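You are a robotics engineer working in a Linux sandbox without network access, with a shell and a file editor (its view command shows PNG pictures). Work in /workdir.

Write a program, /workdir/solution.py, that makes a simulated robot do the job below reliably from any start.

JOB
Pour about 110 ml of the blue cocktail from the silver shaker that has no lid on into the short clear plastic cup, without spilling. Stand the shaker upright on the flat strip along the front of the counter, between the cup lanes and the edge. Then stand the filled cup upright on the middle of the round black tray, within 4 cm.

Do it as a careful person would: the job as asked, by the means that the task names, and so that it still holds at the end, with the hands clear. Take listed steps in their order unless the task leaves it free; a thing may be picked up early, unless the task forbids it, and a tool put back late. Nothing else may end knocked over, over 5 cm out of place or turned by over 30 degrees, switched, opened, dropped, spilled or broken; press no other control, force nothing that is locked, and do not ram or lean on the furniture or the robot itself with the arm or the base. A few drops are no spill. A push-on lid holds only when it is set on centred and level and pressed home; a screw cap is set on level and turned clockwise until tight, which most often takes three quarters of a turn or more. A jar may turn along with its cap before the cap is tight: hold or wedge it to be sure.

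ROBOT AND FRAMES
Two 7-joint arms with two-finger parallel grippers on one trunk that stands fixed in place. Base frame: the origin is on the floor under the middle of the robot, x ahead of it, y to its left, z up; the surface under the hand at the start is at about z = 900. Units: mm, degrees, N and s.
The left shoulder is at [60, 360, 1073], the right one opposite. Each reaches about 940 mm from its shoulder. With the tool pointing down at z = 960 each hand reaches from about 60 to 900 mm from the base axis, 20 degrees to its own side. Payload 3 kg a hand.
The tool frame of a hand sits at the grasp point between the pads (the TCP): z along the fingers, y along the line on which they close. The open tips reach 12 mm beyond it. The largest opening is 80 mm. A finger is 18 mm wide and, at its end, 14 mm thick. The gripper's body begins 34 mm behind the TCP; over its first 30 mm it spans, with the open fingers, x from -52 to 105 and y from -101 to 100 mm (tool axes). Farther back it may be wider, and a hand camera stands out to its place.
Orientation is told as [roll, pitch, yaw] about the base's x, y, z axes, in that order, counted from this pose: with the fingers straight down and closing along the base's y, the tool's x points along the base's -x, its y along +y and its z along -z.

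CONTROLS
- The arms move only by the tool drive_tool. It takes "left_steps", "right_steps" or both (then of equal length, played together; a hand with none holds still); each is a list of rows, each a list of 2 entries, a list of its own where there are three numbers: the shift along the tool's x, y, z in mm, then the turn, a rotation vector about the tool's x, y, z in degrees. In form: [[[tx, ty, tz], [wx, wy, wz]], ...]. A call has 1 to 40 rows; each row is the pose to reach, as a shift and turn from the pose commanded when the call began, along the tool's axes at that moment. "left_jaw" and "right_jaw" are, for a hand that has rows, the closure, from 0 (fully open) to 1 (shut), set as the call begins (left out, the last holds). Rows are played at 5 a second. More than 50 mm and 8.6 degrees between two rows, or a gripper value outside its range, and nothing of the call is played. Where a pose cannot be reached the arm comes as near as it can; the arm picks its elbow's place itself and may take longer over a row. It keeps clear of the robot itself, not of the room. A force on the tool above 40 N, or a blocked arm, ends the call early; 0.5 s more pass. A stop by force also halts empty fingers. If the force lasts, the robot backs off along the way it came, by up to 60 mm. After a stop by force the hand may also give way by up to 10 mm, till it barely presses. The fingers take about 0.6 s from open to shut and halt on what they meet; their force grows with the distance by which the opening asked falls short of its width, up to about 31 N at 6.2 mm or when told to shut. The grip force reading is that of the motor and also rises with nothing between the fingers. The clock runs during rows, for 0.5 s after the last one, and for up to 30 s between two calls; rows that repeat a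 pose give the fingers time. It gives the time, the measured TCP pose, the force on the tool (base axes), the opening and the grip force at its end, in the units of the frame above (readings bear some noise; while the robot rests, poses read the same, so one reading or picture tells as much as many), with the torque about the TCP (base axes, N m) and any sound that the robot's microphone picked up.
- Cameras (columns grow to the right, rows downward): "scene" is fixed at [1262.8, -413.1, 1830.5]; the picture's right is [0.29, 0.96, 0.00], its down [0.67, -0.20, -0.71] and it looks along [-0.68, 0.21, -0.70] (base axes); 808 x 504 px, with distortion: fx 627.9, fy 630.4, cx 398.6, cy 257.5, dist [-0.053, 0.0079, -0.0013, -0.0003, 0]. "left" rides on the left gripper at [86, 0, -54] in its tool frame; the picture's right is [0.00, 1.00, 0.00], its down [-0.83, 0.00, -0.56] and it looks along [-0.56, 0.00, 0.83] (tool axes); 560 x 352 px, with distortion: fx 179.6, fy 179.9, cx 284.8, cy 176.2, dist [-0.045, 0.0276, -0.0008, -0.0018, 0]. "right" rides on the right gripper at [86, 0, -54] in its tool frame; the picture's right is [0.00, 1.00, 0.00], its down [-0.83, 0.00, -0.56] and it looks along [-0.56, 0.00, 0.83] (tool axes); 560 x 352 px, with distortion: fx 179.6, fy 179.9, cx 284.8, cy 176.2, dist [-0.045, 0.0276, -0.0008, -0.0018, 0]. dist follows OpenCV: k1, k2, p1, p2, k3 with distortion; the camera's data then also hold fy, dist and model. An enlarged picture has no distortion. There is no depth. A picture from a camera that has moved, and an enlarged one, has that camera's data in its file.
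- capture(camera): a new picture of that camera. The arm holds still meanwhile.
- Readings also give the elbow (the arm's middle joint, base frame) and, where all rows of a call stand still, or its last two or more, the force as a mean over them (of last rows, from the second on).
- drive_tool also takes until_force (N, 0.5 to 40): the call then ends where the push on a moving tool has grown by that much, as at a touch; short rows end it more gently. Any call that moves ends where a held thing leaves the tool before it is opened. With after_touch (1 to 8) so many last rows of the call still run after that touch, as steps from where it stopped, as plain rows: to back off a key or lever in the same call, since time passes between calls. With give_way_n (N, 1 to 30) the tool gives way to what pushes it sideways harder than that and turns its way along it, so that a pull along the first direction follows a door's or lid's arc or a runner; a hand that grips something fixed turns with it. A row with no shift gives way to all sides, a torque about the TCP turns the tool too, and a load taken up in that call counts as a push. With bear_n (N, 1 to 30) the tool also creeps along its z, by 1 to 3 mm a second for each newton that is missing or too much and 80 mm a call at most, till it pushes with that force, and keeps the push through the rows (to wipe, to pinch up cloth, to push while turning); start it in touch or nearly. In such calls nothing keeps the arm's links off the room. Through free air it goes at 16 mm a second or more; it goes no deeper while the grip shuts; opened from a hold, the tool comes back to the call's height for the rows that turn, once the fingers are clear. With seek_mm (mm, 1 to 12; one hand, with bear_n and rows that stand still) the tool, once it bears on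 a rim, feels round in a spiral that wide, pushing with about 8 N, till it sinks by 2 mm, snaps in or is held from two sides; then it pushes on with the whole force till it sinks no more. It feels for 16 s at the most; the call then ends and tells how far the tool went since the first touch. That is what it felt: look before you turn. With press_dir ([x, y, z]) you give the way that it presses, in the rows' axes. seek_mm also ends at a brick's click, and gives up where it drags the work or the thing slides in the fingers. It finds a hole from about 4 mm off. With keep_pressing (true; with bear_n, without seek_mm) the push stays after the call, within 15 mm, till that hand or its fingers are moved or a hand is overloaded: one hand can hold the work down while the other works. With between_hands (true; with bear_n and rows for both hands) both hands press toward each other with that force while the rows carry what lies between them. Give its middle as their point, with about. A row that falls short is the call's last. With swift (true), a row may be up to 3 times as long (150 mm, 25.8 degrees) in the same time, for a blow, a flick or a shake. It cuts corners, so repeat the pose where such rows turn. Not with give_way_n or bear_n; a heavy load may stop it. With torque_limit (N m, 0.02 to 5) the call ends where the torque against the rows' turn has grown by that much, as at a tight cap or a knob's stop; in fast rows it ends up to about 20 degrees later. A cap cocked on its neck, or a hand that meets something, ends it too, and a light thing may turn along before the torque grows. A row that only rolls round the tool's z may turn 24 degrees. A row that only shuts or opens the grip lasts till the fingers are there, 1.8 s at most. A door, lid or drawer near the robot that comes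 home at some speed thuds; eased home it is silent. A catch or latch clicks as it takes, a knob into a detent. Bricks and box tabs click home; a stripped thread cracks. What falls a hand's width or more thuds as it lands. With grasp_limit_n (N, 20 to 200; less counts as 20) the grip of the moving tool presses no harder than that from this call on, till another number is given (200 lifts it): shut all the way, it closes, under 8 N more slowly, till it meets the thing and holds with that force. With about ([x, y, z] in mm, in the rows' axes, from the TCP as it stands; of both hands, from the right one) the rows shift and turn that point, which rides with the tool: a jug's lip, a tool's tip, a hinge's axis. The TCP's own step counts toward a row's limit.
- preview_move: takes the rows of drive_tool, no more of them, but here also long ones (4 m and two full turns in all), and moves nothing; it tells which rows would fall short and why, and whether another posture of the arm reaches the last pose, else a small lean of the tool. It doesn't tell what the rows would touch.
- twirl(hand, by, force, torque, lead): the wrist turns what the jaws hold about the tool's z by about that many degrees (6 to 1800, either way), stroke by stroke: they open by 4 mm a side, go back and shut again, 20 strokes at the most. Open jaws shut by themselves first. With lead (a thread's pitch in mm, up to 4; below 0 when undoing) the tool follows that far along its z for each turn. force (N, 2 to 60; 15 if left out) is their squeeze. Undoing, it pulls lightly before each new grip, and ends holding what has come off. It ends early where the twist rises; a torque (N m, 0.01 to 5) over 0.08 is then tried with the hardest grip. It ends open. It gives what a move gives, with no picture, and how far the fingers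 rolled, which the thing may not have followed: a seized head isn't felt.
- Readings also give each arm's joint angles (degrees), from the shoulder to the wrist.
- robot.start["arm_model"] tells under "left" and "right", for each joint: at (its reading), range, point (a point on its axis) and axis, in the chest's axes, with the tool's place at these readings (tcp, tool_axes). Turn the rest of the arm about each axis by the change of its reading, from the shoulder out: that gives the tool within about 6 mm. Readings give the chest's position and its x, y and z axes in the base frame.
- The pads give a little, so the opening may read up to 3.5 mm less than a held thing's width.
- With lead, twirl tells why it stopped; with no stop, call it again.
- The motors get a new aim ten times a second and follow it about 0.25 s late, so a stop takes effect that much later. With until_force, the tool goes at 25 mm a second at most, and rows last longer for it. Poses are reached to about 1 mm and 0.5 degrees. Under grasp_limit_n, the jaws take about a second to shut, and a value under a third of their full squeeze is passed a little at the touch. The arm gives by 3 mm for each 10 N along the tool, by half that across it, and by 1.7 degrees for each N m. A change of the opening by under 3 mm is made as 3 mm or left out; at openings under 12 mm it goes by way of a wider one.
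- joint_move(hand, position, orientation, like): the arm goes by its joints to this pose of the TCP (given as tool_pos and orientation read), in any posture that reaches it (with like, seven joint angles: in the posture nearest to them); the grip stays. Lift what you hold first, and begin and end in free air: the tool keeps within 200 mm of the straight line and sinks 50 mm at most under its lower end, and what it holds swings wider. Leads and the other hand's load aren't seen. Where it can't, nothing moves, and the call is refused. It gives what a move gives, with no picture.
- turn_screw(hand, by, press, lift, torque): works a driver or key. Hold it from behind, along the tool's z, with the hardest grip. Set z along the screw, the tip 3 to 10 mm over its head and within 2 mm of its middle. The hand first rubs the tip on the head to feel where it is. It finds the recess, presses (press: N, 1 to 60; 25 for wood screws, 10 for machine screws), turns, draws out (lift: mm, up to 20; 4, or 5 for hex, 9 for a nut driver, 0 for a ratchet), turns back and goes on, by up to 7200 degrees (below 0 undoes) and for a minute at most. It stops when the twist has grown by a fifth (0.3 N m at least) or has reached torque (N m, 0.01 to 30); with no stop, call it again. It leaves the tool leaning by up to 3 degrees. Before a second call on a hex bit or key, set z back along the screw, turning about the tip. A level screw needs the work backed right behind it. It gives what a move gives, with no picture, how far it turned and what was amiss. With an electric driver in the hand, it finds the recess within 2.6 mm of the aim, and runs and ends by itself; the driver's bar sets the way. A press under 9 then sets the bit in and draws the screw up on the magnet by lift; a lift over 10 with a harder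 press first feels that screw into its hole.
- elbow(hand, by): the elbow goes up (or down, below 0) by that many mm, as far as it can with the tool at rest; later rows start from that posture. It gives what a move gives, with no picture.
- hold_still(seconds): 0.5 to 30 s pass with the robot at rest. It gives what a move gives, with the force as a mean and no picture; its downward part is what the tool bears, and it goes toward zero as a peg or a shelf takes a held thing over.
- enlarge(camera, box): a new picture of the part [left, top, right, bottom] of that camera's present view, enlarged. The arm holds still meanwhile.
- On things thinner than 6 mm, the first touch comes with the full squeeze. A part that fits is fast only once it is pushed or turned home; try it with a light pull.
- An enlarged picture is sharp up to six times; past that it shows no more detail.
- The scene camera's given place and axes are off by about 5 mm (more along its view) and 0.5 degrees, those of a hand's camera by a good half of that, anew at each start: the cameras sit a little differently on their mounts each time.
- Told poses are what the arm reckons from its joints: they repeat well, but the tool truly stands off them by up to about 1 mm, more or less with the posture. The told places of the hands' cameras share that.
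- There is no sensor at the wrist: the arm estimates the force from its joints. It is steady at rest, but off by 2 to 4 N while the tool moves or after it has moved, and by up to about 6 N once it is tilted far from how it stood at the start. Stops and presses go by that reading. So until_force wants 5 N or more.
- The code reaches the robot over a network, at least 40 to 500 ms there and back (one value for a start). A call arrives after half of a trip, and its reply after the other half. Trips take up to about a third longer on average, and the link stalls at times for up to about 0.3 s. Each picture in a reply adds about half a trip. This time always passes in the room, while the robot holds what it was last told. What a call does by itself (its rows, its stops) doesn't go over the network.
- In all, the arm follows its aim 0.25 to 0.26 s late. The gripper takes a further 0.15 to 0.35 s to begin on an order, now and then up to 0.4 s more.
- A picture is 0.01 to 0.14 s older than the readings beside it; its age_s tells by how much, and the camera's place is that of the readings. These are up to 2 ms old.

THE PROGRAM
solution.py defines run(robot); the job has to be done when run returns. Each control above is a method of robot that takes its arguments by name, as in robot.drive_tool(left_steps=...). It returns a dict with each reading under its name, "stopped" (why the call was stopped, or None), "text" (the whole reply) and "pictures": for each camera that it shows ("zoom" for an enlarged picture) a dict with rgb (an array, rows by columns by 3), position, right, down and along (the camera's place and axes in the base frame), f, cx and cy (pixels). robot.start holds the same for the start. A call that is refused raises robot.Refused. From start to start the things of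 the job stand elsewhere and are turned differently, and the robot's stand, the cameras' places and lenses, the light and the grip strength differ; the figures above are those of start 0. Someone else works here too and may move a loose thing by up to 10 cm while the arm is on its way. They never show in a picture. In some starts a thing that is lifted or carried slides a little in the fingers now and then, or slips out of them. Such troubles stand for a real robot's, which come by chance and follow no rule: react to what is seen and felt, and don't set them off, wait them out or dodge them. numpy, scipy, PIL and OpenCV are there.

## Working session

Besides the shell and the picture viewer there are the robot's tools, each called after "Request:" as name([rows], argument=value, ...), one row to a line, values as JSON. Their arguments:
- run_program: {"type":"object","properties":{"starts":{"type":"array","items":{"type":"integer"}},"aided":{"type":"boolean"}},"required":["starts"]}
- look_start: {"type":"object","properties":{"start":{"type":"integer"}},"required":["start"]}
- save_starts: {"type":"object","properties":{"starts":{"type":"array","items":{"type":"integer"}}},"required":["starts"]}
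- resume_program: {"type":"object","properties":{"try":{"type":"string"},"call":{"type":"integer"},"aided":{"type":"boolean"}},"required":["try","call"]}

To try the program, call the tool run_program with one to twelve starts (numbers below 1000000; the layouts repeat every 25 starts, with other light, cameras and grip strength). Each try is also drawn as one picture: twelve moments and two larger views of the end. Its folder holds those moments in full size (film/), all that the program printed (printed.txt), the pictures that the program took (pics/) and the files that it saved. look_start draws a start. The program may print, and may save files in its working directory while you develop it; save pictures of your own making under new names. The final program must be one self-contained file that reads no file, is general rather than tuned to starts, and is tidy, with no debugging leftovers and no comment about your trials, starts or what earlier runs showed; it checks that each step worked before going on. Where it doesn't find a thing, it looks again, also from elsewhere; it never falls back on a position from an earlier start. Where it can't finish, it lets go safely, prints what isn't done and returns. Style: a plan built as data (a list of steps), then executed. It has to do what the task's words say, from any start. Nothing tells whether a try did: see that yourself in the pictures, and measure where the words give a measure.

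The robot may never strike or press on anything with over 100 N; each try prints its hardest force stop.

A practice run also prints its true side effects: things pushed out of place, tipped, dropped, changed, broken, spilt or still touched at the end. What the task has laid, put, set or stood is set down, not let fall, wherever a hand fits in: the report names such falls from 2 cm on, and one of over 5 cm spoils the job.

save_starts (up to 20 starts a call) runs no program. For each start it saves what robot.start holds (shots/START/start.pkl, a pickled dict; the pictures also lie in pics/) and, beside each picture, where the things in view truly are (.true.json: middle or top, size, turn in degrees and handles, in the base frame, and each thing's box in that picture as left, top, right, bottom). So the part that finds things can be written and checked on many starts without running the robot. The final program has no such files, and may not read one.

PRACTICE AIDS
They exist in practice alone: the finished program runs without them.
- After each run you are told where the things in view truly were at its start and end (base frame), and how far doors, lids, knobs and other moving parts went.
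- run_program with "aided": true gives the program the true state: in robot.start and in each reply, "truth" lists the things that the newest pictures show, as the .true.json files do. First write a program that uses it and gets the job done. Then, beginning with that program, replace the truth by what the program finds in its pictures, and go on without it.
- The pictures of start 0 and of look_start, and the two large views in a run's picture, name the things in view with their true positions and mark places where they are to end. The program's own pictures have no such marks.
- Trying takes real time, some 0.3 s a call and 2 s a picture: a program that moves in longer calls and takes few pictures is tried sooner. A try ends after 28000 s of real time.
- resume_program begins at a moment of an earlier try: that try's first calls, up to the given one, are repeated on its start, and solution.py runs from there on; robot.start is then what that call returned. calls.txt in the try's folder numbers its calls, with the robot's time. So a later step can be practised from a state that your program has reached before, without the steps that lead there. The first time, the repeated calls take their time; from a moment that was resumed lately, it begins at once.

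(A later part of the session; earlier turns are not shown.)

Request:
run_program(starts=[13,21], aided=true)

```text
start 13: the program ran to its end; ended at 164 s after 83 calls; force stops 0; side effects: none; picture: runs/015_start13/film.png
truly, at the start (base frame, mm): cocktail shaker middle [390.0, 20.0, 983.0], turned 174.0 degrees; plastic cup middle [833.0, -74.0, 933.0], turned -90.0 degrees; counter front strip top [310.0, 300.0, 900.0], turned -90.0 degrees; round tray middle [394.0, -415.0, 912.0], turned -40.0 degrees
truly, at the end (base frame, mm): cocktail shaker middle [308.0, 20.0, 983.0], turned 153.0 degrees; plastic cup middle [395.0, -419.0, 942.0], turned -20.0 degrees; counter front strip top [310.0, 300.0, 900.0], turned -90.0 degrees; round tray middle [394.0, -415.0, 912.0], turned -40.0 degrees
truly, parts that move: fifth cup carrier slides from 0 (shut) to 335 (open) mm: 0 at the start, 0 to 0 on the way, 0 at the end; sixth cup carrier slides from 0 (shut) to 377 (open) mm: 0 at the start, 0 to 0 on the way, 0 at the end; fourth cup carrier slides from 0 (shut) to 319 (open) mm: 0 at the start, 0 to 0 on the way, 0 at the end; third cup carrier slides from 0 (shut) to 318 (open) mm: 0 at the start, 0 to 0 on the way, 0 at the end
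Done, with 108 ml in the cup.
78.74:19.5 80.74:49.4 81.86:69.2 78.63:90.8 78.83:94.2 79.19:94.9 79.58:99.8 79.78:106.2 79.98:107.7

start 21: the program ran to its end; ended at 154 s after 83 calls; force stops 0; side effects: none; picture: runs/015_start21/film.png
truly, at the start (base frame, mm): cocktail shaker middle [347.0, -22.0, 983.0], turned 78.0 degrees; plastic cup middle [833.0, -74.0, 933.0], turned -90.0 degrees; counter front strip top [310.0, 300.0, 900.0], turned -90.0 degrees; round tray middle [405.0, -400.0, 912.0], turned -82.0 degrees
truly, at the end (base frame, mm): cocktail shaker middle [304.0, 22.0, 983.0], turned 65.0 degrees; plastic cup middle [407.0, -404.0, 942.0], turned -17.0 degrees; counter front strip top [310.0, 300.0, 900.0], turned -90.0 degrees; round tray middle [405.0, -400.0, 912.0], turned -82.0 degrees
truly, parts that move: fifth cup carrier slides from 0 (shut) to 335 (open) mm: 0 at the start, 0 to 0 on the way, 0 at the end; sixth cup carrier slides from 0 (shut) to 377 (open) mm: 0 at the start, 0 to 0 on the way, 0 at the end; fourth cup carrier slides from 0 (shut) to 319 (open) mm: 0 at the start, 0 to 0 on the way, 0 at the end; third cup carrier slides from 0 (shut) to 318 (open) mm: 0 at the start, 0 to 0 on the way, 0 at the end
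Done, with 108 ml in the cup.
78.74:6.5 80.74:36.5 82.20:58.9 79.20:92.2 79.40:95.6 79.73:99.8 79.93:103.4 80.13:106.2 80.33:108.4
```

```bash
cd /workdir && cat dev/main.py
```

```text
"""Pour 110 ml from the open shaker into the plastic cup, stand the shaker on the
front strip and the cup on the tray.

The left hand works the shaker; the right hand watches the level and then moves the cup.
Things are found by fitting their known outlines to the hand cameras' pictures.
Lengths are in mm and angles in degrees, in the base frame unless said otherwise.
"""
from collections import namedtuple

import cv2
import numpy as np
from scipy.ndimage import map_coordinates
from scipy.spatial.transform import Rotation

TARGET_ML = 110
ML_PER_DEGREE = 17
ATTEMPTS = 5

COUNTER = 900
STRIP_DEPTH = 250
TRAY_RADIUS, TRAY_RIM, TRAY_FLOOR = 175, 920, 904.5
TRAY_TOLERANCE = 40

# The shaker's measures; heights count from its foot.
SHAKER_HEIGHT, SHAKER_RADIUS, MOUTH_RADIUS = 165, 42, 40.2
RING_HEIGHT, RING_RADIUS, RING_HALF_WIDTH = 134.3, 40, 2
SHAKER_GRIP, SHAKER_LIFT = 62, 46
SEAT = np.array([0, 0, 5.5])  # where the shaker's axis passes the pads, in tool axes
SEATED_RING = SEAT + [RING_HEIGHT - SHAKER_GRIP, 0, 0]

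# The cup's measures; heights count from its foot.
CUP_RIM, CUP_RIM_RADIUS = 75.5, 40.6
CUP_STEP, CUP_STEP_RADIUS = 63.5, 38.6
CUP_GRIP, CUP_LIFT, CUP_DIP = 53, 55, 68
DEPTHS = np.arange(-6, 58, 0.2)

POUR_HEADING, GRIP_TO_POUR, LIP_ABOVE_RIM, DRY_TILT = -95, 48, 23, 60
WATCH_HEADING = 45

# Camera place, tool heading and tool dip from which a thing is looked for.
CUP_LOOKOUTS = [((560, -170, 1110), 15, 64), ((620, -320, 1130), 40, 66), ((640, -190, 1200), 25, 82)]
SHAKER_LOOKOUTS = [((370, 40, 1340), -115, 54), ((440, 160, 1340), -105, 50), ((340, 150, 1340), -125, 45)]

SHOULDERS = {"left": np.array([60, 360, 1073]), "right": np.array([60, -360, 1073])}
NEAR_PLANE = 21
# Outline (y, z) of an open finger pad in tool axes, as the hand's camera sees it.
PAD_OUTLINE = [(56.5, 18), (44.2, 18), (38, 7.3), (37.4, 1.3), (37.4, -9), (45, -9), (56.5, 1.8), (56.5, 18)]

UP = np.array([0.0, 0.0, 1.0])
FINGERS_DOWN = np.diag([-1.0, 1.0, -1.0])

Pose = namedtuple("Pose", "place turn")


class Trouble(Exception):
    """An action did not have the result that it should have."""


# ---------------------------------------------------------------- geometry

def turn_by(*vector):
    return Rotation.from_rotvec(np.radians(vector)).as_matrix()


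def turn_between(first, second):
    return np.degrees(Rotation.from_matrix(first.T @ second).as_rotvec())


def aim(heading, dip, camera_up=False):
    """Tool axes with the fingers along a heading and dipping below level."""
    return (turn_by(0, 0, heading) @ turn_by(0, dip - 90, 0) @ FINGERS_DOWN
            @ turn_by(0, 0, 180 if camera_up else 0))


def toward(heading):
    return np.array([np.cos(np.radians(heading)), np.sin(np.radians(heading)), 0.0])


def bearing(vector):
    return float(np.degrees(np.arctan2(vector[1], vector[0])))


def at_height(point, height):
    return np.array([point[0], point[1], height], float)


def apart(first, second):
    return float(np.linalg.norm(first[:2] - second[:2]))


def unit(vectors):
    return vectors / (np.linalg.norm(vectors, axis=-1, keepdims=True) + 1e-9)


def arc(radius, height=0.0, middle=0.0, half=180.0, count=64):
    angles = np.radians(middle + half * (2 * (np.arange(count) + 0.5) / count - 1))
    return np.stack([radius * np.cos(angles), radius * np.sin(angles), np.full(count, height)], -1)


def line(start, end, mm, degrees):
    """Poses from start to end, no more than mm and degrees apart."""
    shift, twist = end.place - start.place, turn_between(start.turn, end.turn)
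    count = int(np.ceil(max(1, np.linalg.norm(shift) / mm, np.linalg.norm(twist) / degrees)))
    return [Pose(start.place + shift * part, start.turn @ turn_by(*twist * part))
            for part in np.arange(1, count + 1) / count]


# ---------------------------------------------------------------- seeing

class View:
    """A picture, in logarithmic brightness, with its camera's model."""

    def __init__(self, picture, shift=0.0, blur=0.7):
        self.position = np.array(picture["position"], float) + shift
        self.axes = np.array([picture[key] for key in ("right", "down", "along")], float)
        self.focal = np.array([picture["f"], picture.get("fy", picture["f"])])
        self.centre = np.array([picture["cx"], picture["cy"]])
        self.distortion = picture.get("dist")
        self.colour = np.log(cv2.GaussianBlur(picture["rgb"].astype(np.float32), (0, 0), blur) + 8)
        self.grey = self.colour.mean(axis=2)
        self.yellow = self.colour[..., 1] - self.colour[..., 2]

    def project(self, points):
        local = (points - self.position) @ self.axes.T
        depth = np.maximum(local[..., 2], 1e-3)
        x, y = local[..., 0] / depth, local[..., 1] / depth
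        if self.distortion is not None:
            k1, k2, p1, p2, k3 = self.distortion
            square = x * x + y * y
            scale = 1 + square * (k1 + square * (k2 + square * k3))
            x, y = (x * scale + 2 * p1 * x * y + p2 * (square + 2 * x * x),
                    y * scale + 2 * p2 * x * y + p1 * (square + 2 * y * y))
        return np.stack([x, y], -1) * self.focal + self.centre

    def at(self, points, image=None):
        return sample(self.grey if image is None else image, self.project(points))

    def across(self, curves, offsets):
        """Brightness along curves, at offsets in pixels square to them."""
        pixels = self.project(curves)
        normals = unit(np.gradient(pixels, axis=-2)[..., ::-1] * [1, -1])
        return [sample(self.grey, pixels + offset * normals) for offset in offsets]


def sample(image, pixels):
    return map_coordinates(image, [pixels[..., 1], pixels[..., 0]], order=1, cval=np.nan)


def votes(contrast, scale):
    """From -1 to 1 for each point of an outline; 0 outside the picture."""
    return np.nan_to_num(np.tanh(contrast / scale))


def search(score, middle, span, step, finest):
    """The best-scoring point within span of middle, and its score, from ever finer grids."""
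    best, span, step = (np.array(given, float) for given in (middle, span, step))
    while True:
        ticks = [np.arange(-(reach // size), reach // size + 1) * size for reach, size in zip(span, step)]
        grid = best + np.stack(np.meshgrid(*ticks), -1).reshape(-1, len(best))
        scores = np.concatenate([score(part) for part in np.array_split(grid, len(grid) // 3000 + 1)])
        best = grid[np.argmax(scores)]
        if step.max() <= finest:
            return best, float(scores.max())
        step = step / 2
        span = np.where(span > 0, 3 * step, 0)


def dark_line(view, curves):
    before, middle, after = view.across(curves, (-2.3, 0, 2.3))
    return votes(np.minimum(before, after) / 2 + (before + after) / 4 - middle, 0.08).mean(axis=-1)


def dark_disc(view, centres, radius, margin):
    inside, outside = (view.at(centres[:, None] + arc(radius + side * margin)) for side in (-1, 1))
    return votes(outside - inside, 0.5).mean(axis=-1)


def cup_rim(view, feet):
    return dark_line(view, feet[:, None] + arc(CUP_RIM_RADIUS, CUP_RIM))


def cup_step(view, feet):
    facing = bearing(view.position - feet[0])
    return dark_line(view, feet[:, None] + arc(CUP_STEP_RADIUS, CUP_STEP, facing, 85, 32))


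def gold_ring(view, centres, axes):
    """How much of the shaker's gold ring shows at these centres, about these axes."""
    sight = view.position - centres
    front = sight - axes * np.sum(sight * axes, axis=-1, keepdims=True)
    visible = np.arccos(np.minimum(RING_RADIUS / np.linalg.norm(front, axis=-1, keepdims=True), 1))
    angles = (visible * np.linspace(-1, 1, 40))[..., None]
    front, axes = unit(front)[:, None], axes[..., None, :]
    points = centres[:, None] + RING_RADIUS * (np.cos(angles) * front + np.sin(angles) * np.cross(axes, front))
    below, lower, upper, above = (view.at(points + part * RING_HALF_WIDTH * axes, view.yellow)
                                  for part in (-1.6, -0.4, 0.4, 1.6))
    edges = (votes(lower - below, 0.05) + votes(upper - above, 0.05)) / 2
    shown = (points - view.position) @ view.axes[2] > NEAR_PLANE
    lengths = np.linalg.norm(np.gradient(view.project(points), axis=1), axis=-1) / view.focal[0]
    return np.sum((edges - 0.25) * lengths * shown, axis=-1)


def counter_edge(view):
    """The x of the counter's front edge, with the dark floor before it, and its score."""
    along = np.linspace([0, -250, 0], [0, 250, 0], 50)

    def score(middles):
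        floor, top = (view.at(middles[:, None] + along + [side, 0, 0]) for side in (-6, 6))
        return votes(top - floor, 0.5).mean(axis=-1)

    middle, found = search(score, [230, 0, COUNTER], [150, 0, 0], [2, 2, 2], 2)
    return middle[0], found


def tray_middle(view):
    return search(lambda centres: dark_disc(view, centres, TRAY_RADIUS, 7),
                  [420, -400, TRAY_RIM], [240, 350, 0], [6, 6, 6], 1)


def camera_offset(view, pose):
    """How far a hand's camera sits from its told place (tool axes), judged by the open pads."""
    corners = np.array([(-2, y, z) for y, z in PAD_OUTLINE])
    sides = np.linspace(corners[:-1], corners[1:], 8, axis=1)[:, 1:-1]
    sides = np.concatenate([sides, sides[:, ::-1] * [1, -1, 1]])

    def score(offsets):
        inside, outside = view.across(pose.place + (sides - offsets[:, None, None]) @ pose.turn.T, (1.2, -1.2))
        return votes(outside - inside, 0.5).mean(axis=(-2, -1))

    return search(score, [0, 0, 0], [9, 9, 9], [1, 1, 1], 0.15)


def inner_radius(depth):
    return 29.3 + 0.13 * depth


def far_wall(view, foot):
    """The colours on the cup's far wall: one row for each of DEPTHS."""
    away = bearing(foot - view.position)
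    points = np.array([foot + arc(inner_radius(depth), 1.5 + depth, away, 55, 45) for depth in DEPTHS])
    return np.stack([view.at(points, view.colour[..., channel]) for channel in range(3)], -1)


def millilitres(wall, dry_wall):
    """What the cup holds, from how far up its far wall has turned dark and blue."""
    change = np.nan_to_num(wall - dry_wall)
    change -= np.median(change[DEPTHS > 50], axis=(0, 1))
    dark, blue = -change[..., 0], change[..., 1:].mean(axis=-1) - change[..., 0]
    wet = np.median(np.clip(dark / 0.3, 0, 1) + np.clip(blue / 0.12, 0, 1), axis=1) / 2
    depth = max(DEPTHS[np.argmax(np.cumsum(wet - 0.45))], 0.0)
    low, high = inner_radius(0), inner_radius(depth)
    return np.pi * depth * (low * low + low * high + high * high) / 3000


# ---------------------------------------------------------------- moving

class Arm:
    """One arm with its gripper and camera."""

    def __init__(self, robot, side):
        self.robot, self.side = robot, side
        self.note(robot.start)
        self.commanded = self.pose
        self.shut = False
        self.lens, self.lens_pose = View(robot.start["pictures"][side]), self.pose
        self.camera = self.pose.turn.T @ (self.lens.position - self.pose.place)
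        offset, score = camera_offset(self.lens, self.pose)
        self.offset = offset if score > 0.5 else np.zeros(3)

    def note(self, reply):
        turn = Rotation.from_euler("xyz", reply[self.side + "_orientation"], degrees=True).as_matrix()
        self.pose = Pose(np.array(reply[self.side + "_tool_pos"], float), turn @ FINGERS_DOWN)
        self.width = reply[self.side + "_width"]

    @property
    def holding(self):
        return self.shut and self.width > 62

    def play(self, poses, origin, **options):
        """Drive through poses, counted from origin; gives the reason if the robot stopped."""
        for first in range(0, len(poses), 40):
            part = poses[first:first + 40]
            rows = [[(origin.turn.T @ (pose.place - origin.place)).tolist(),
                     turn_between(origin.turn, pose.turn).tolist()] for pose in part]
            reply = self.robot.drive_tool(**{self.side + "_steps": rows}, **options)
            self.note(reply)
            origin = self.commanded = self.pose if reply["stopped"] else part[-1]
            if reply["stopped"]:
                return reply["stopped"]
        return None

    def follow(self, poses, origin):
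        stopped = self.play(poses, origin)
        if stopped:
            raise Trouble(f"the {self.side} arm was stopped: {stopped}")
        if (np.linalg.norm(self.pose.place - poses[-1].place) > 8
                or np.linalg.norm(turn_between(self.pose.turn, poses[-1].turn)) > 4):
            raise Trouble(f"the {self.side} arm fell short of its aim")

    def move(self, place, turn=None, mm=30, degrees=6):
        end = Pose(place, self.pose.turn if turn is None else turn)
        self.follow(line(self.pose, end, mm, degrees), self.pose)

    def move_camera(self, place, turn):
        self.move(np.array(place, float) - turn @ self.camera, turn)

    def grip(self, shut, **options):
        self.shut = shut
        self.play([self.pose] * 7, self.pose, **{self.side + "_jaw": int(shut)}, **options)

    def lower(self, expected, lowest):
        """Go down until the held thing stands; a touch well above the expected height is tried again."""
        end = Pose(at_height(self.pose.place, lowest), self.pose.turn)
        for force in (7, 10):
            self.play(line(self.pose, end, 4, 6), self.pose, until_force=force)
            if self.pose.place[2] < expected + 8:
                return

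    def withdraw(self, back=85):
        """Open, draw the fingers straight back from what stood between them, and rise."""
        if self.shut:
            self.grip(False)
        if self.pose.place[2] < COUNTER + 180:
            behind = Pose(self.pose.place - back * toward(bearing(self.pose.turn[:, 2])), self.pose.turn)
            above = Pose(at_height(behind.place, COUNTER + 230), behind.turn)
            self.play(line(self.pose, behind, 7, 6) + line(behind, above, 25, 6), self.pose)

    def look(self, point=None, half=None, blur=0.7):
        """The camera's whole view, or the part within half pixels above and below a point."""
        if point is None:
            picture = self.robot.capture(camera=self.side)["pictures"][self.side]
        else:
            in_tool = self.pose.turn.T @ (point - self.pose.place)
            middle = self.lens.project(self.lens_pose.place + self.lens_pose.turn @ in_tool)
            size = np.array(self.lens.grey.shape[::-1])
            reach = half * size / size[1]
            middle = np.clip(middle, reach, size - reach)
            box = [int(edge) for edge in (*(middle - reach), *(middle + reach))]
            picture = self.robot.enlarge(camera=self.side, box=box)["pictures"]["zoom"]
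        return View(picture, self.pose.turn @ self.offset, blur)


class Job:
    """The arms and what is known so far."""

    def __init__(self, robot):
        self.robot = robot
        self.left, self.right = Arm(robot, "left"), Arm(robot, "right")
        self.shaker = self.cup = self.tray = None  # middles of their feet
        self.edge = self.spot = None  # the counter's edge and the shaker's place on the strip
        self.ring = SEATED_RING  # middle of the held shaker's ring, in tool axes
        self.regrips = 0
        self.tilt = 0.0
        self.watched = None  # the cup's foot as the watching camera has it
        self.dry_wall = None
        self.ml = 0.0


# ---------------------------------------------------------------- finding the things

def measure_cup(job, guess, heading):
    job.right.move_camera(guess + 190 * (UP - toward(heading)), aim(heading, 50))
    view = job.right.look(guess + 40 * UP, 55)
    foot, score = search(lambda feet: cup_rim(view, feet), guess, [10, 10, 5], [1, 1, 0.5], 0.15)
    return foot if score > 0.55 else None


def find_cup(job, heading):
    """Measure the cup where it was last seen; if it is not there, search the lanes' ends."""
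    job.watched = None
    foot = None if job.cup is None else measure_cup(job, job.cup, heading)
    area = np.array([850, -70, COUNTER - 3])
    for place, lookout_heading, dip in CUP_LOOKOUTS:
        if foot is not None:
            break
        job.right.move_camera(place, aim(lookout_heading, dip))
        view = job.right.look(area + CUP_RIM * UP, 88)
        guess, score = search(lambda feet: cup_rim(view, feet), area, [200, 240, 3], [2.5, 2.5, 3], 0.5)
        if score > 0.45:
            foot = measure_cup(job, guess, heading)
    if foot is None:
        raise Trouble("the cup is not to be seen")
    job.cup = foot


def watch_cup(job):
    """Hold the right camera beside the cup, where it sees the level."""
    if job.watched is not None:
        return
    find_cup(job, WATCH_HEADING)
    job.right.move_camera(job.cup + 105 * UP - 190 * toward(WATCH_HEADING), aim(WATCH_HEADING, 50))
    view = job.right.look(job.cup + 45 * UP, 55)
    plane = np.array([toward(WATCH_HEADING + 90), UP])
    shift, score = search(lambda shifts: cup_step(view, job.cup + shifts @ plane), [0, 0], [4, 4], [0.4, 0.4], 0.1)
    if score < 0.35:
        raise Trouble("the cup is not where it was measured")
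    job.watched = job.cup + shift @ plane


def view_of_cup(job):
    view = job.right.look(job.cup + 45 * UP, 55)
    _, score = search(lambda feet: cup_step(view, feet), job.watched, [1, 1, 1], [0.5, 0.5, 0.5], 0.5)
    if score < 0.25:
        raise Trouble("the cup has moved")
    return view


def side_heading(foot):
    """A heading for a level grip on the shaker that leaves the wrist room from the shoulder."""
    distance, hand, room = apart(foot, SHOULDERS["left"]), 213, 370
    swing = np.arccos(np.clip((distance ** 2 + hand ** 2 - room ** 2) / (2 * distance * hand), -1, 1))
    return bearing(foot - SHOULDERS["left"]) - max(50, np.degrees(swing))


def measure_shaker(job, guess):
    """The foot of the upright, open shaker near guess, from a look into its mouth."""
    heading, mouth = side_heading(guess), at_height(guess, COUNTER + SHAKER_HEIGHT)
    job.left.move_camera(mouth + 185 * UP - 70 * toward(heading), aim(heading, 25, camera_up=True))
    view = job.left.look(mouth, 70)
    mouth, score = search(lambda centres: dark_disc(view, centres, MOUTH_RADIUS, 1.5),
                          mouth, [45, 45, 0], [1, 1, 1], 0.25)
    return at_height(mouth, COUNTER) if score > 0.65 else None


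def surveys(job):
    """Views of the counter from above, each with the shaker's foot if it shows."""
    for place, heading, dip in SHAKER_LOOKOUTS:
        job.left.move_camera(place, aim(heading, dip, camera_up=True))
        view = job.left.look()
        mouth, score = search(lambda centres: dark_disc(view, centres, MOUTH_RADIUS, 4),
                              [380, 10, COUNTER + SHAKER_HEIGHT], [240, 240, 0], [4, 4, 4], 1)
        yield view, at_height(mouth, COUNTER) if score > 0.7 else None


def choose_spot(job):
    """Find the strip, and on it a place for the shaker that is well clear of the tray."""
    for view, job.shaker in surveys(job):
        job.edge, score = counter_edge(view)
        if score > 0.45:
            tray, score = tray_middle(view)
            clear = tray[1] + TRAY_RADIUS + 150 if score > 0.3 else -np.inf
            job.spot = np.array([job.edge + STRIP_DEPTH / 2, max(20, clear), COUNTER])
            return
    raise Trouble("the counter's edge is not to be seen")


def find_shaker(job):
    foot = None if job.shaker is None else measure_shaker(job, job.shaker)
    if foot is None:
        measured = (measure_shaker(job, guess) for _, guess in surveys(job) if guess is not None)
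        foot = next((found for found in measured if found is not None), None)
    if foot is None:
        raise Trouble("the shaker is not to be seen standing upright")
    job.shaker = foot


def find_tray(job):
    middle, score = tray_middle(job.left.look())
    if score < 0.45:
        middle, score = tray_middle(View(job.robot.capture(camera="scene")["pictures"]["scene"]))
    if score < 0.45:
        raise Trouble("the tray is not to be seen")
    job.tray = at_height(middle, TRAY_FLOOR)


# ---------------------------------------------------------------- the shaker

def pick_shaker(job):
    arm = job.left
    if arm.holding:
        return
    find_shaker(job)
    heading = side_heading(job.shaker)
    ahead, turn, grasp = toward(heading), aim(heading, 0, camera_up=True), job.shaker + SHAKER_GRIP * UP
    arm.move(grasp - 90 * ahead + 150 * UP, turn)
    arm.move(grasp - 90 * ahead, turn, mm=20)
    view = arm.look()
    _, score = search(lambda centres: gold_ring(view, centres, UP),
                      job.shaker + RING_HEIGHT * UP, [5, 5, 2], [1, 1, 1], 0.5)
    if score < 0.17:
        raise Trouble("the shaker has moved")
    arm.move(grasp - 45 * ahead, turn, mm=10)
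    arm.move(grasp - 3 * ahead, turn, mm=4)
    arm.grip(True)
    if not arm.holding:
        raise Trouble("the fingers missed the shaker")
    job.ring = SEATED_RING
    arm.move(arm.pose.place + SHAKER_LIFT * UP, turn, mm=5)


def see_grip(job):
    """Measure how the shaker sits in the fingers; gives whether its ring shows."""
    if not job.left.holding:
        raise Trouble("the shaker has slipped out of the fingers")
    view, pose = job.left.look(blur=1.2), job.left.pose

    def score(rings):
        return gold_ring(view, pose.place + rings @ pose.turn.T, unit(rings * [1, 0, 1] - SEAT) @ pose.turn.T)

    ring, found = search(score, [52, 0, 11], [24, 2, 12], [0.8, 1, 0.8], 0.2)
    if found > 0.25:
        job.ring = ring
    return found > 0.25


def check_grip(job):
    """A small slide is allowed for in the pouring poses; a large one wants a new grip."""
    allowed = 14 if job.regrips < 2 else 32
    if not see_grip(job) or np.linalg.norm(job.ring - SEATED_RING) > allowed:
        job.regrips += 1
        raise Trouble("the shaker has slid in the fingers")


def pouring_pose(job, tilt):
    """The hand's pose with the shaker tilted: its foot stays off the counter and its lip comes over the cup."""
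    frame = turn_by(0, 0, POUR_HEADING) @ turn_by(0, tilt, 0)
    turn = frame @ aim(GRIP_TO_POUR, 0, camera_up=True)
    height = max(job.cup[2] + CUP_RIM + LIP_ABOVE_RIM,
                 COUNTER + SHAKER_LIFT + SHAKER_HEIGHT * np.cos(np.radians(tilt)))
    lip = at_height(job.cup, height) - (12 + 70 * max(0, 1 - tilt / 45)) * toward(POUR_HEADING)
    mouth = job.ring + (SHAKER_HEIGHT - RING_HEIGHT) * unit(job.ring * [1, 0, 1] - SEAT)
    return Pose(lip - SHAKER_RADIUS * frame[:, 0] - turn @ mouth, turn)


def tilt_through(job, *legs):
    """Each leg is (tilt, degrees a row, rows of rest at its end)."""
    tilts = [job.tilt]
    for end, pace, rest in legs:
        count = int(np.ceil(abs(end - tilts[-1]) / pace))
        tilts += list(np.linspace(tilts[-1], end, count + 1)[1:]) + [end] * rest
    try:
        job.left.follow([pouring_pose(job, tilt) for tilt in tilts[1:]], job.left.commanded)
    finally:
        job.tilt = float(np.degrees(np.arccos(min(job.left.pose.turn[2, 0], 1))))
    job.tilt = tilts[-1]


def carry_shaker(job):
    view_of_cup(job)
    job.left.move(*pouring_pose(job, 0), mm=20, degrees=4)


def tip_shaker(job):
    """Tip the shaker over the cup as far as it goes without running."""
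    view_of_cup(job)
    job.left.move(*pouring_pose(job, 0), mm=5)
    tilt_through(job, (DRY_TILT, 3, 0))


def pour(job):
    """Tilt on in shrinking steps; near the end, stop the stream for each reading of the level."""
    job.left.move(*pouring_pose(job, job.tilt), mm=3)
    wall = far_wall(view_of_cup(job), job.watched)
    if job.dry_wall is None:
        job.dry_wall = wall
    job.ml, rise, peak = millilitres(wall, job.dry_wall), 0.0, job.tilt
    while job.ml < TARGET_ML - 3:
        missing = TARGET_ML - job.ml - 0.6 * rise
        peak += np.clip(0.45 * missing / ML_PER_DEGREE, 0.2, 3 if peak < 68 else 2)
        if peak > 105:
            raise Trouble(f"the shaker gives no more than {job.ml:.0f} ml")
        if job.ml < 55:
            tilt_through(job, (peak, 0.8, 3))
        else:
            tilt_through(job, (peak, 0.8, 6), (peak - 4, 1, 7))
        ml = millilitres(far_wall(view_of_cup(job), job.watched), job.dry_wall)
        job.ml, rise = ml, max(ml - job.ml, 0.0)


def right_shaker(job):
    if job.tilt > 0:
        tilt_through(job, (max(job.tilt - 6, 0), 1.5, 1), (0, 3, 0))


def stand_shaker(job):
    arm, heading = job.left, side_heading(job.spot)
    turn = aim(heading, 0, camera_up=True)
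    grasp = job.spot + SHAKER_GRIP * UP - turn @ SEAT
    arm.move(at_height(grasp, max(arm.pose.place[2], grasp[2] + SHAKER_LIFT)), turn, mm=20, degrees=4)
    see_grip(job)
    arm.lower(grasp[2] + SEATED_RING[0] - job.ring[0], grasp[2] - 8)
    arm.grip(False)
    job.shaker = job.spot
    # The shaker widens upward: after a slide the fingers come free of it lower down.
    arm.move(grasp - 2 * toward(heading), turn, mm=4)
    arm.withdraw()


def check_shaker(job):
    find_shaker(job)
    if not SHAKER_RADIUS < job.shaker[0] - job.edge < STRIP_DEPTH - SHAKER_RADIUS:
        raise Trouble("the shaker is not on the strip")


# ---------------------------------------------------------------- the cup

def pick_cup(job):
    """Slide the open fingers in from the side, under the rim, which is wider than they open."""
    arm = job.right
    find_cup(job, bearing(job.cup - SHOULDERS["right"]))
    heading = bearing(job.cup - SHOULDERS["right"])
    turn, grasp = aim(heading, CUP_DIP), job.cup + CUP_GRIP * UP
    arm.move(grasp - 90 * toward(heading) + 80 * UP, turn)
    arm.move(grasp - 75 * toward(heading), turn, mm=15)
    arm.move(grasp, turn, mm=5)
    arm.grip(True, grasp_limit_n=20)
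    if not arm.holding:
        raise Trouble("the fingers missed the cup")
    arm.move(grasp + CUP_LIFT * UP, turn, mm=5)
    check_cup_held(job)


def check_cup_held(job):
    if not job.right.holding:
        raise Trouble("the cup has slipped out of the fingers")


def carry_cup_to(job, foot, heading):
    job.right.move(at_height(foot, job.cup[2] + CUP_GRIP + CUP_LIFT), aim(heading, CUP_DIP), mm=15, degrees=3)
    check_cup_held(job)


def stand_cup_at(job, foot):
    job.right.lower(foot[2] + CUP_GRIP, foot[2] + CUP_GRIP - 7)
    job.right.withdraw()
    job.cup = foot


def carry_cup(job):
    """Bring the cup over the tray, with the hand swung round so that the wrist keeps off the shoulder."""
    for _ in range(3):
        aimed = job.tray
        swing = 100 if apart(aimed, SHOULDERS["right"]) > 340 else 130
        carry_cup_to(job, aimed, bearing(aimed - SHOULDERS["right"]) + swing)
        find_tray(job)
        if apart(job.tray, aimed) < 15:
            job.tray = aimed
            return
    raise Trouble("the tray keeps moving")


def stand_cup(job):
    stand_cup_at(job, job.tray)


def check_cup(job):
    """Against the black tray the upright cup's rim shows as a bright disc."""
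    for shift in (0, 40):
        job.right.move(job.right.pose.place + shift * UP + 10 * UP)
        view = job.right.look()
        middle, tray_score = tray_middle(view)
        rim, cup_score = search(lambda centres: -dark_disc(view, centres, CUP_RIM_RADIUS + 2, 3),
                                job.cup + CUP_RIM * UP, [60, 60, 0], [2, 2, 2], 0.5)
        if tray_score > 0.45 and cup_score > 0.3 and apart(rim, middle) < TRAY_TOLERANCE:
            return
    raise Trouble("the cup is not seen upright on the middle of the tray")


# ---------------------------------------------------------------- the plan

Step = namedtuple("Step", "goal actions attempts", defaults=[ATTEMPTS])

PLAN = [
    Step("find the cup", [watch_cup]),
    Step("find a place for the shaker on the front strip", [choose_spot]),
    Step(f"pour {TARGET_ML} ml into the cup",
         [watch_cup, pick_shaker, check_grip, carry_shaker, check_grip, tip_shaker, check_grip, pour, right_shaker]),
    Step("stand the shaker on the front strip", [pick_shaker, stand_shaker, check_shaker]),
    Step("stand the cup on the tray", [find_tray, pick_cup, carry_cup, stand_cup]),
    Step("see the cup stand on the middle of the tray", [check_cup], attempts=1),
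]


def let_go(job):
    """Set down whatever the hands hold and take them clear."""
    if job.left.holding:
        right_shaker(job)
        stand_shaker(job)
    if job.right.holding:
        carry_cup_to(job, job.cup, bearing(job.cup - SHOULDERS["right"]))
        stand_cup_at(job, job.cup)
    job.left.withdraw()
    job.right.withdraw()
    job.tilt, job.watched = 0.0, None


def achieve(job, step):
    """Do a step's actions; after trouble, let go and begin the step again."""
    troubles = (Trouble, job.robot.Refused)
    for _ in range(step.attempts):
        try:
            for action in step.actions:
                action(job)
            return True
        except troubles as trouble:
            print(f"While trying to {step.goal}: {trouble}.")
        for _ in range(3):
            try:
                let_go(job)
                break
            except troubles as trouble:
                print(f"While letting go: {trouble}.")
        else:
            return False
    return False


def run(robot):
    job = Job(robot)
    for index, step in enumerate(PLAN):
        if not achieve(job, step):
            print("Not done: " + "; ".join(left.goal for left in PLAN[index:]) + ".")
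            return
    print(f"Done, with {job.ml:.0f} ml in the cup.")
```

```bash
cd /workdir && cat dev/hook.py && cat mk2.sh mk.sh && ls runs | tail -8
```

```text
# ---- dev hook
import pickle as _pk, json as _js, inspect as _in
_LOG=[]; _TXT=[]; _run=run; _search=search; _ml=millilitres
def _who(): return '/'.join(f.function for f in _in.stack(0)[2:5][::-1] if f.function not in('achieve','run','<lambda>','<genexpr>'))
def search(*a):
    b,q=_search(*a); _TXT.append('  %s %s %.2f'%(_who(),np.round(b,1),q)); return b,q
_J=[]
def millilitres(*a):
    v=_ml(*a); _TXT.append('ML %.2f %.1f'%(_J[0].tilt,v)); return v
class _R:
    def __init__(s,r): s.r=r; s.start=r.start; s.Refused=r.Refused; s.T={}; s.n=0
    def __getattr__(s,name):
        def f(**k):
            r=getattr(s.r,name)(**k); s.n+=1
            for t in r.get('truth',[]): s.T[t['name']]=t
            who=_who(); rr={a:b for a,b in r.items() if a not in('pictures','text','truth')}
            for c,p in r.get('pictures',{}).items(): _LOG.append(dict(tag=who,cam=k.get('camera'),pic=p,T=_js.loads(_js.dumps(s.T)),r=rr,n=s.n))
            if name=='drive_tool':
                h='left' if 'left_steps' in k else 'right'
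                _TXT.append('%d t%.0f %s %s %s w%.1f %s %s'%(s.n,r['time_s'],who,h,r[h+'_tool_pos'],r[h+'_width'],np.round(r[h+'_joint angles']).astype(int).tolist(),r['stopped'] or ''))
            else: _TXT.append('%d %s %s'%(s.n,name,who))
            return r
        return f
_Job=Job
def Job(r):
    j=_Job(r); _J.append(j); return j
def run(robot):
    try: _run(_R(robot))
    finally:
        _pk.dump(_LOG,open('log.pkl','wb')); open('log.txt','w').write('\n'.join(_TXT)+'\n')
        print(' '.join(t[3:].replace(' ',':') for t in _TXT if t.startswith('ML') and not t.endswith(' 0.0')))
#!/bin/sh
# ./mk2.sh -> pure; ./mk2.sh hook [extra] -> with dev hook(s)
cp dev/main.py solution.py; for h in "$@"; do cat dev/$h.py >> solution.py; done; python3 -m py_compile solution.py && rm -rf __pycache__
#!/bin/bash
cat /workdir/dev/lib.py /workdir/dev/$1.py > /workdir/solution.py
014_start20
014_start21
014_start22
014_start23
014_start24
014_start41
015_start13
015_start21
```

```bash
cd /workdir && cat runs/015_start13/log.txt | cut -c1-200; ls runs/015_start13
```

```text
  __init__/__init__/camera_offset [-2.2  3.4  0.5] 0.95
  __init__/__init__/camera_offset [ 2.4  1.1 -0.8] 0.84
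1 t3 move/follow/play right [657.8, -143.6, 1098.8] w80.0 [7, 3, 13, 120, -6, 32, 9] 
2 enlarge watch_cup/find_cup/look
  watch_cup/find_cup [833.1 -73.8 895.9] 0.85
3 t6 move/follow/play right [770.6, -137.6, 1098.8] w80.0 [-6, 21, 25, 100, 24, 27, -49] 
4 enlarge find_cup/measure_cup/look
  watch_cup/find_cup/measure_cup [834.  -72.9 894.2] 0.99
5 t8 move/follow/play right [772.1, -135.7, 1012.7] w80.0 [-7, 29, 27, 104, 26, 16, -54] 
6 enlarge watch_cup/look
  watch_cup [0.6 0.5] 0.68
7 t12 move/follow/play left [386.7, 74.6, 1245.2] w80.0 [15, -26, 9, 124, 40, 85, 83] 
8 capture choose_spot/surveys/look
  choose_spot/surveys [ 390.   19. 1065.] 1.00
  choose_spot/counter_edge [182.   0. 900.] 0.96
  choose_spot/tray_middle [ 394.5 -416.5  920. ] 0.45
9 t14 move/follow/play left [395.3, 75.3, 1148.2] w80.0 [17, -29, 3, 149, 75, 67, 66] 
10 enlarge find_shaker/measure_shaker/look
  pick_shaker/find_shaker/measure_shaker [ 389.8   18.5 1065. ] 0.95
11 t17 move/follow/play left [399.3, 108.1, 1113.2] w80.0 [18, -19, -10, 155, 90, 86, 43] 
12 t19 move/follow/play left [398.9, 107.4, 961.9] w80.0 [17, 8, -10, 152, 92, 91, 20] 
13 capture pick_shaker/look
  pick_shaker [ 389.2   19.5 1035.3] 0.37
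14 t21 move/follow/play left [394.1, 63.3, 961.4] w80.0 [21, 8, -6, 152, 99, 88, 20] 
15 t24 move/follow/play left [390.2, 21.2, 962.0] w80.0 [24, 9, -2, 150, 105, 84, 21] 
16 t26 pick_shaker/grip/play left [390.0, 21.2, 962.0] w77.6 [24, 9, -2, 150, 105, 85, 21] 
17 t29 move/follow/play left [390.3, 21.1, 1008.0] w77.6 [24, 1, -2, 152, 104, 82, 27] 
18 capture check_grip/see_grip/look
  check_grip/see_grip [74.1  1.   3.9] 1.12
19 enlarge carry_shaker/view_of_cup/look
  carry_shaker/view_of_cup [833.1 -73.  894.8] 0.85
20 t35 move/follow/play left [843.0, 55.6, 1004.8] w77.9 [23, 44, -8, 84, 139, 48, 36] 
21 capture check_grip/see_grip/look
  check_grip/see_grip [69.1  0.6  4.7] 0.99
22 enlarge tip_shaker/view_of_cup/look
  tip_shaker/view_of_cup [834.6 -72.  894.2] 0.70
23 t37 move/follow/play left [842.1, 53.4, 1011.3] w77.9 [23, 43, -8, 84, 139, 48, 36] 
24 t42 tilt_through/follow/play left [841.7, 48.1, 1017.1] w77.9 [44, 47, -26, 78, 84, 14, 58] 
25 capture check_grip/see_grip/look
  check_grip/see_grip [67.1  1.1  6.2] 0.88
26 t44 move/follow/play left [840.5, 46.7, 1020.5] w77.9 [45, 46, -26, 78, 82, 14, 59] 
27 enlarge pour/view_of_cup/look
  pour/view_of_cup [833.1 -73.  894.8] 0.79
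ML 60.00 0.0
28 t46 tilt_through/follow/play left [840.4, 46.9, 1019.6] w77.9 [46, 47, -29, 79, 78, 13, 63] 
29 enlarge pour/view_of_cup/look
  pour/view_of_cup [833.1 -73.  894.8] 0.79
ML 62.91 0.0
30 t49 tilt_through/follow/play left [840.3, 46.9, 1017.1] w77.9 [48, 48, -31, 79, 75, 13, 65] 
31 enlarge pour/view_of_cup/look
  pour/view_of_cup [833.1 -73.  894.8] 0.70
ML 65.82 0.0
32 t51 tilt_through/follow/play left [840.5, 46.9, 1015.4] w77.9 [49, 49, -33, 79, 72, 12, 67] 
33 enlarge pour/view_of_cup/look
  pour/view_of_cup [833.1 -73.  894.8] 0.83
ML 68.74 0.0
34 t54 tilt_through/follow/play left [840.5, 46.6, 1013.6] w77.9 [51, 50, -34, 79, 70, 13, 69] 
35 enlarge pour/view_of_cup/look
  pour/view_of_cup [833.1 -73.  894.8] 0.84
ML 70.74 0.0
36 t56 tilt_through/follow/play left [840.5, 45.5, 1012.0] w77.9 [52, 51, -36, 79, 67, 13, 71] 
37 enlarge pour/view_of_cup/look
  pour/view_of_cup [833.1 -73.  894.8] 0.70
ML 72.74 0.0
38 t58 tilt_through/follow/play left [840.0, 45.0, 1013.1] w77.9 [53, 51, -38, 80, 65, 13, 73] 
39 enlarge pour/view_of_cup/look
  pour/view_of_cup [833.1 -73.  894.8] 0.71
ML 74.74 0.0
40 t61 tilt_through/follow/play left [839.9, 44.2, 1016.6] w77.9 [55, 52, -41, 80, 63, 14, 75] 
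41 enlarge pour/view_of_cup/look
  pour/view_of_cup [832.6 -73.5 894.8] 0.76
ML 76.74 0.0
42 t63 tilt_through/follow/play left [839.9, 43.4, 1020.5] w77.9 [56, 53, -43, 80, 61, 15, 78] 
43 enlarge pour/view_of_cup/look
  pour/view_of_cup [833.1 -73.  894.8] 0.73
ML 78.74 19.5
44 t65 tilt_through/follow/play left [839.6, 42.3, 1024.7] w77.9 [58, 53, -45, 80, 58, 16, 80] 
45 enlarge pour/view_of_cup/look
  pour/view_of_cup [833.1 -73.  894.8] 0.84
ML 80.74 49.4
46 t67 tilt_through/follow/play left [840.0, 42.6, 1026.2] w77.9 [58, 54, -46, 80, 57, 16, 80] 
47 enlarge pour/view_of_cup/look
  pour/view_of_cup [833.1 -73.  894.8] 0.74
ML 81.86 69.2
48 t72 tilt_through/follow/play left [839.8, 44.1, 1020.7] w77.9 [56, 52, -43, 80, 60, 14, 78] 
49 enlarge pour/view_of_cup/look
  pour/view_of_cup [833.1 -73.  894.8] 0.84
ML 78.63 90.8
50 t78 tilt_through/follow/play left [840.3, 43.6, 1020.8] w77.9 [56, 52, -43, 80, 60, 14, 78] 
51 enlarge pour/view_of_cup/look
  pour/view_of_cup [833.1 -73.  894.8] 0.83
ML 78.83 94.2
52 t83 tilt_through/follow/play left [839.8, 43.6, 1021.7] w77.9 [56, 52, -43, 80, 59, 15, 78] 
53 enlarge pour/view_of_cup/look
  pour/view_of_cup [833.1 -73.  894.8] 0.82
ML 79.19 94.9
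54 t89 tilt_through/follow/play left [840.2, 43.3, 1022.2] w77.9 [56, 53, -43, 80, 58, 15, 79] 
55 enlarge pour/view_of_cup/look
  pour/view_of_cup [833.1 -73.  894.8] 0.84
ML 79.58 99.8
56 t95 tilt_through/follow/play left [840.3, 43.3, 1022.7] w77.9 [56, 53, -43, 80, 58, 15, 79] 
57 enlarge pour/view_of_cup/look
  pour/view_of_cup [833.1 -73.  894.8] 0.82
ML 79.78 106.2
58 t101 tilt_through/follow/play left [839.9, 42.9, 1023.1] w77.9 [57, 53, -45, 80, 59, 16, 79] 
59 enlarge pour/view_of_cup/look
  pour/view_of_cup [833.1 -73.  894.8] 0.87
ML 79.98 107.7
60 t108 tilt_through/follow/play left [841.4, 56.1, 1014.0] w77.9 [22, 43, -6, 84, 138, 48, 36] 
61 t114 move/follow/play left [309.0, 23.6, 1015.5] w77.9 [20, -2, 3, 153, 88, 91, 29] 
62 capture stand_shaker/see_grip/look
  stand_shaker/see_grip [70.2  0.9  4. ] 0.95
63 t118 stand_shaker/lower/play left [309.0, 23.4, 969.2] w77.9 [20, 7, 4, 152, 88, 90, 22] stopped in row 14 (left hand): the force on the tool changed by as much as was asked; the commanded pose now
64 t120 stand_shaker/grip/play left [309.1, 23.7, 969.3] w80.0 [20, 7, 4, 152, 88, 90, 22] 
65 t121 move/follow/play left [310.6, 26.0, 962.0] w80.0 [20, 8, 3, 151, 88, 90, 21] 
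66 t126 stand_shaker/withdraw/play left [347.4, 103.6, 1130.2] w80.0 [12, -17, -4, 150, 77, 102, 45] 
67 t128 move/follow/play left [331.5, 71.5, 1148.2] w80.0 [13, -29, 6, 148, 68, 86, 60] 
68 enlarge find_shaker/measure_shaker/look
  check_shaker/find_shaker/measure_shaker [ 306.8   20.2 1065. ] 0.97
69 capture find_tray/look
  find_tray/tray_middle [ 395.2 -419.5  920. ] 0.77
70 t130 move/follow/play right [750.7, -104.5, 1097.7] w80.0 [24, 17, -3, 107, 2, 15, -2] 
71 enlarge find_cup/measure_cup/look
  pick_cup/find_cup/measure_cup [833.4 -72.6 895.4] 0.99
72 t132 move/follow/play right [748.7, -103.3, 1028.6] w80.0 [23, 25, -3, 98, 2, 35, -1] 
73 t134 move/follow/play right [763.2, -98.5, 948.9] w80.0 [22, 34, -2, 96, 3, 28, -2] 
74 t138 move/follow/play right [833.3, -72.6, 948.4] w80.0 [22, 48, -2, 71, 2, 39, -1] 
75 t141 pick_cup/grip/play right [833.3, -72.6, 948.4] w73.5 [22, 48, -2, 71, 2, 39, -1] 
76 t144 move/follow/play right [833.2, -72.9, 1002.6] w73.5 [22, 45, -2, 69, 2, 45, -1] 
77 t152 move/follow/play right [394.6, -418.4, 1000.4] w73.5 [-12, -28, -7, 157, 21, 59, -120] 
78 capture carry_cup/find_tray/look
  carry_cup/find_tray/tray_middle [ 398.2 -419.5  920. ] 0.80
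79 t156 stand_cup_at/lower/play right [395.3, -418.7, 957.3] w73.5 [-11, -22, -8, 160, 23, 51, -124] stopped in row 13 (right hand): the force on the tool changed by as much as was asked; the commande
80 t158 withdraw/grip/play right [395.3, -418.7, 957.3] w80.0 [-11, -22, -8, 160, 23, 51, -124] 
81 t163 stand_cup_at/withdraw/play right [393.6, -503.6, 1129.6] w80.0 [-18, -29, -13, 138, 13, 82, -122] 
82 t164 move/follow/play right [394.2, -504.0, 1139.9] w80.0 [-18, -29, -13, 136, 13, 83, -121] 
83 capture check_cup/look
  check_cup/tray_middle [ 392.2 -410.5  920. ] 0.80
  check_cup [ 396.2 -421.5  980. ] 0.54
calls.txt
film
film.png
log.pkl
log.txt
pics
printed.txt
solution.py
```

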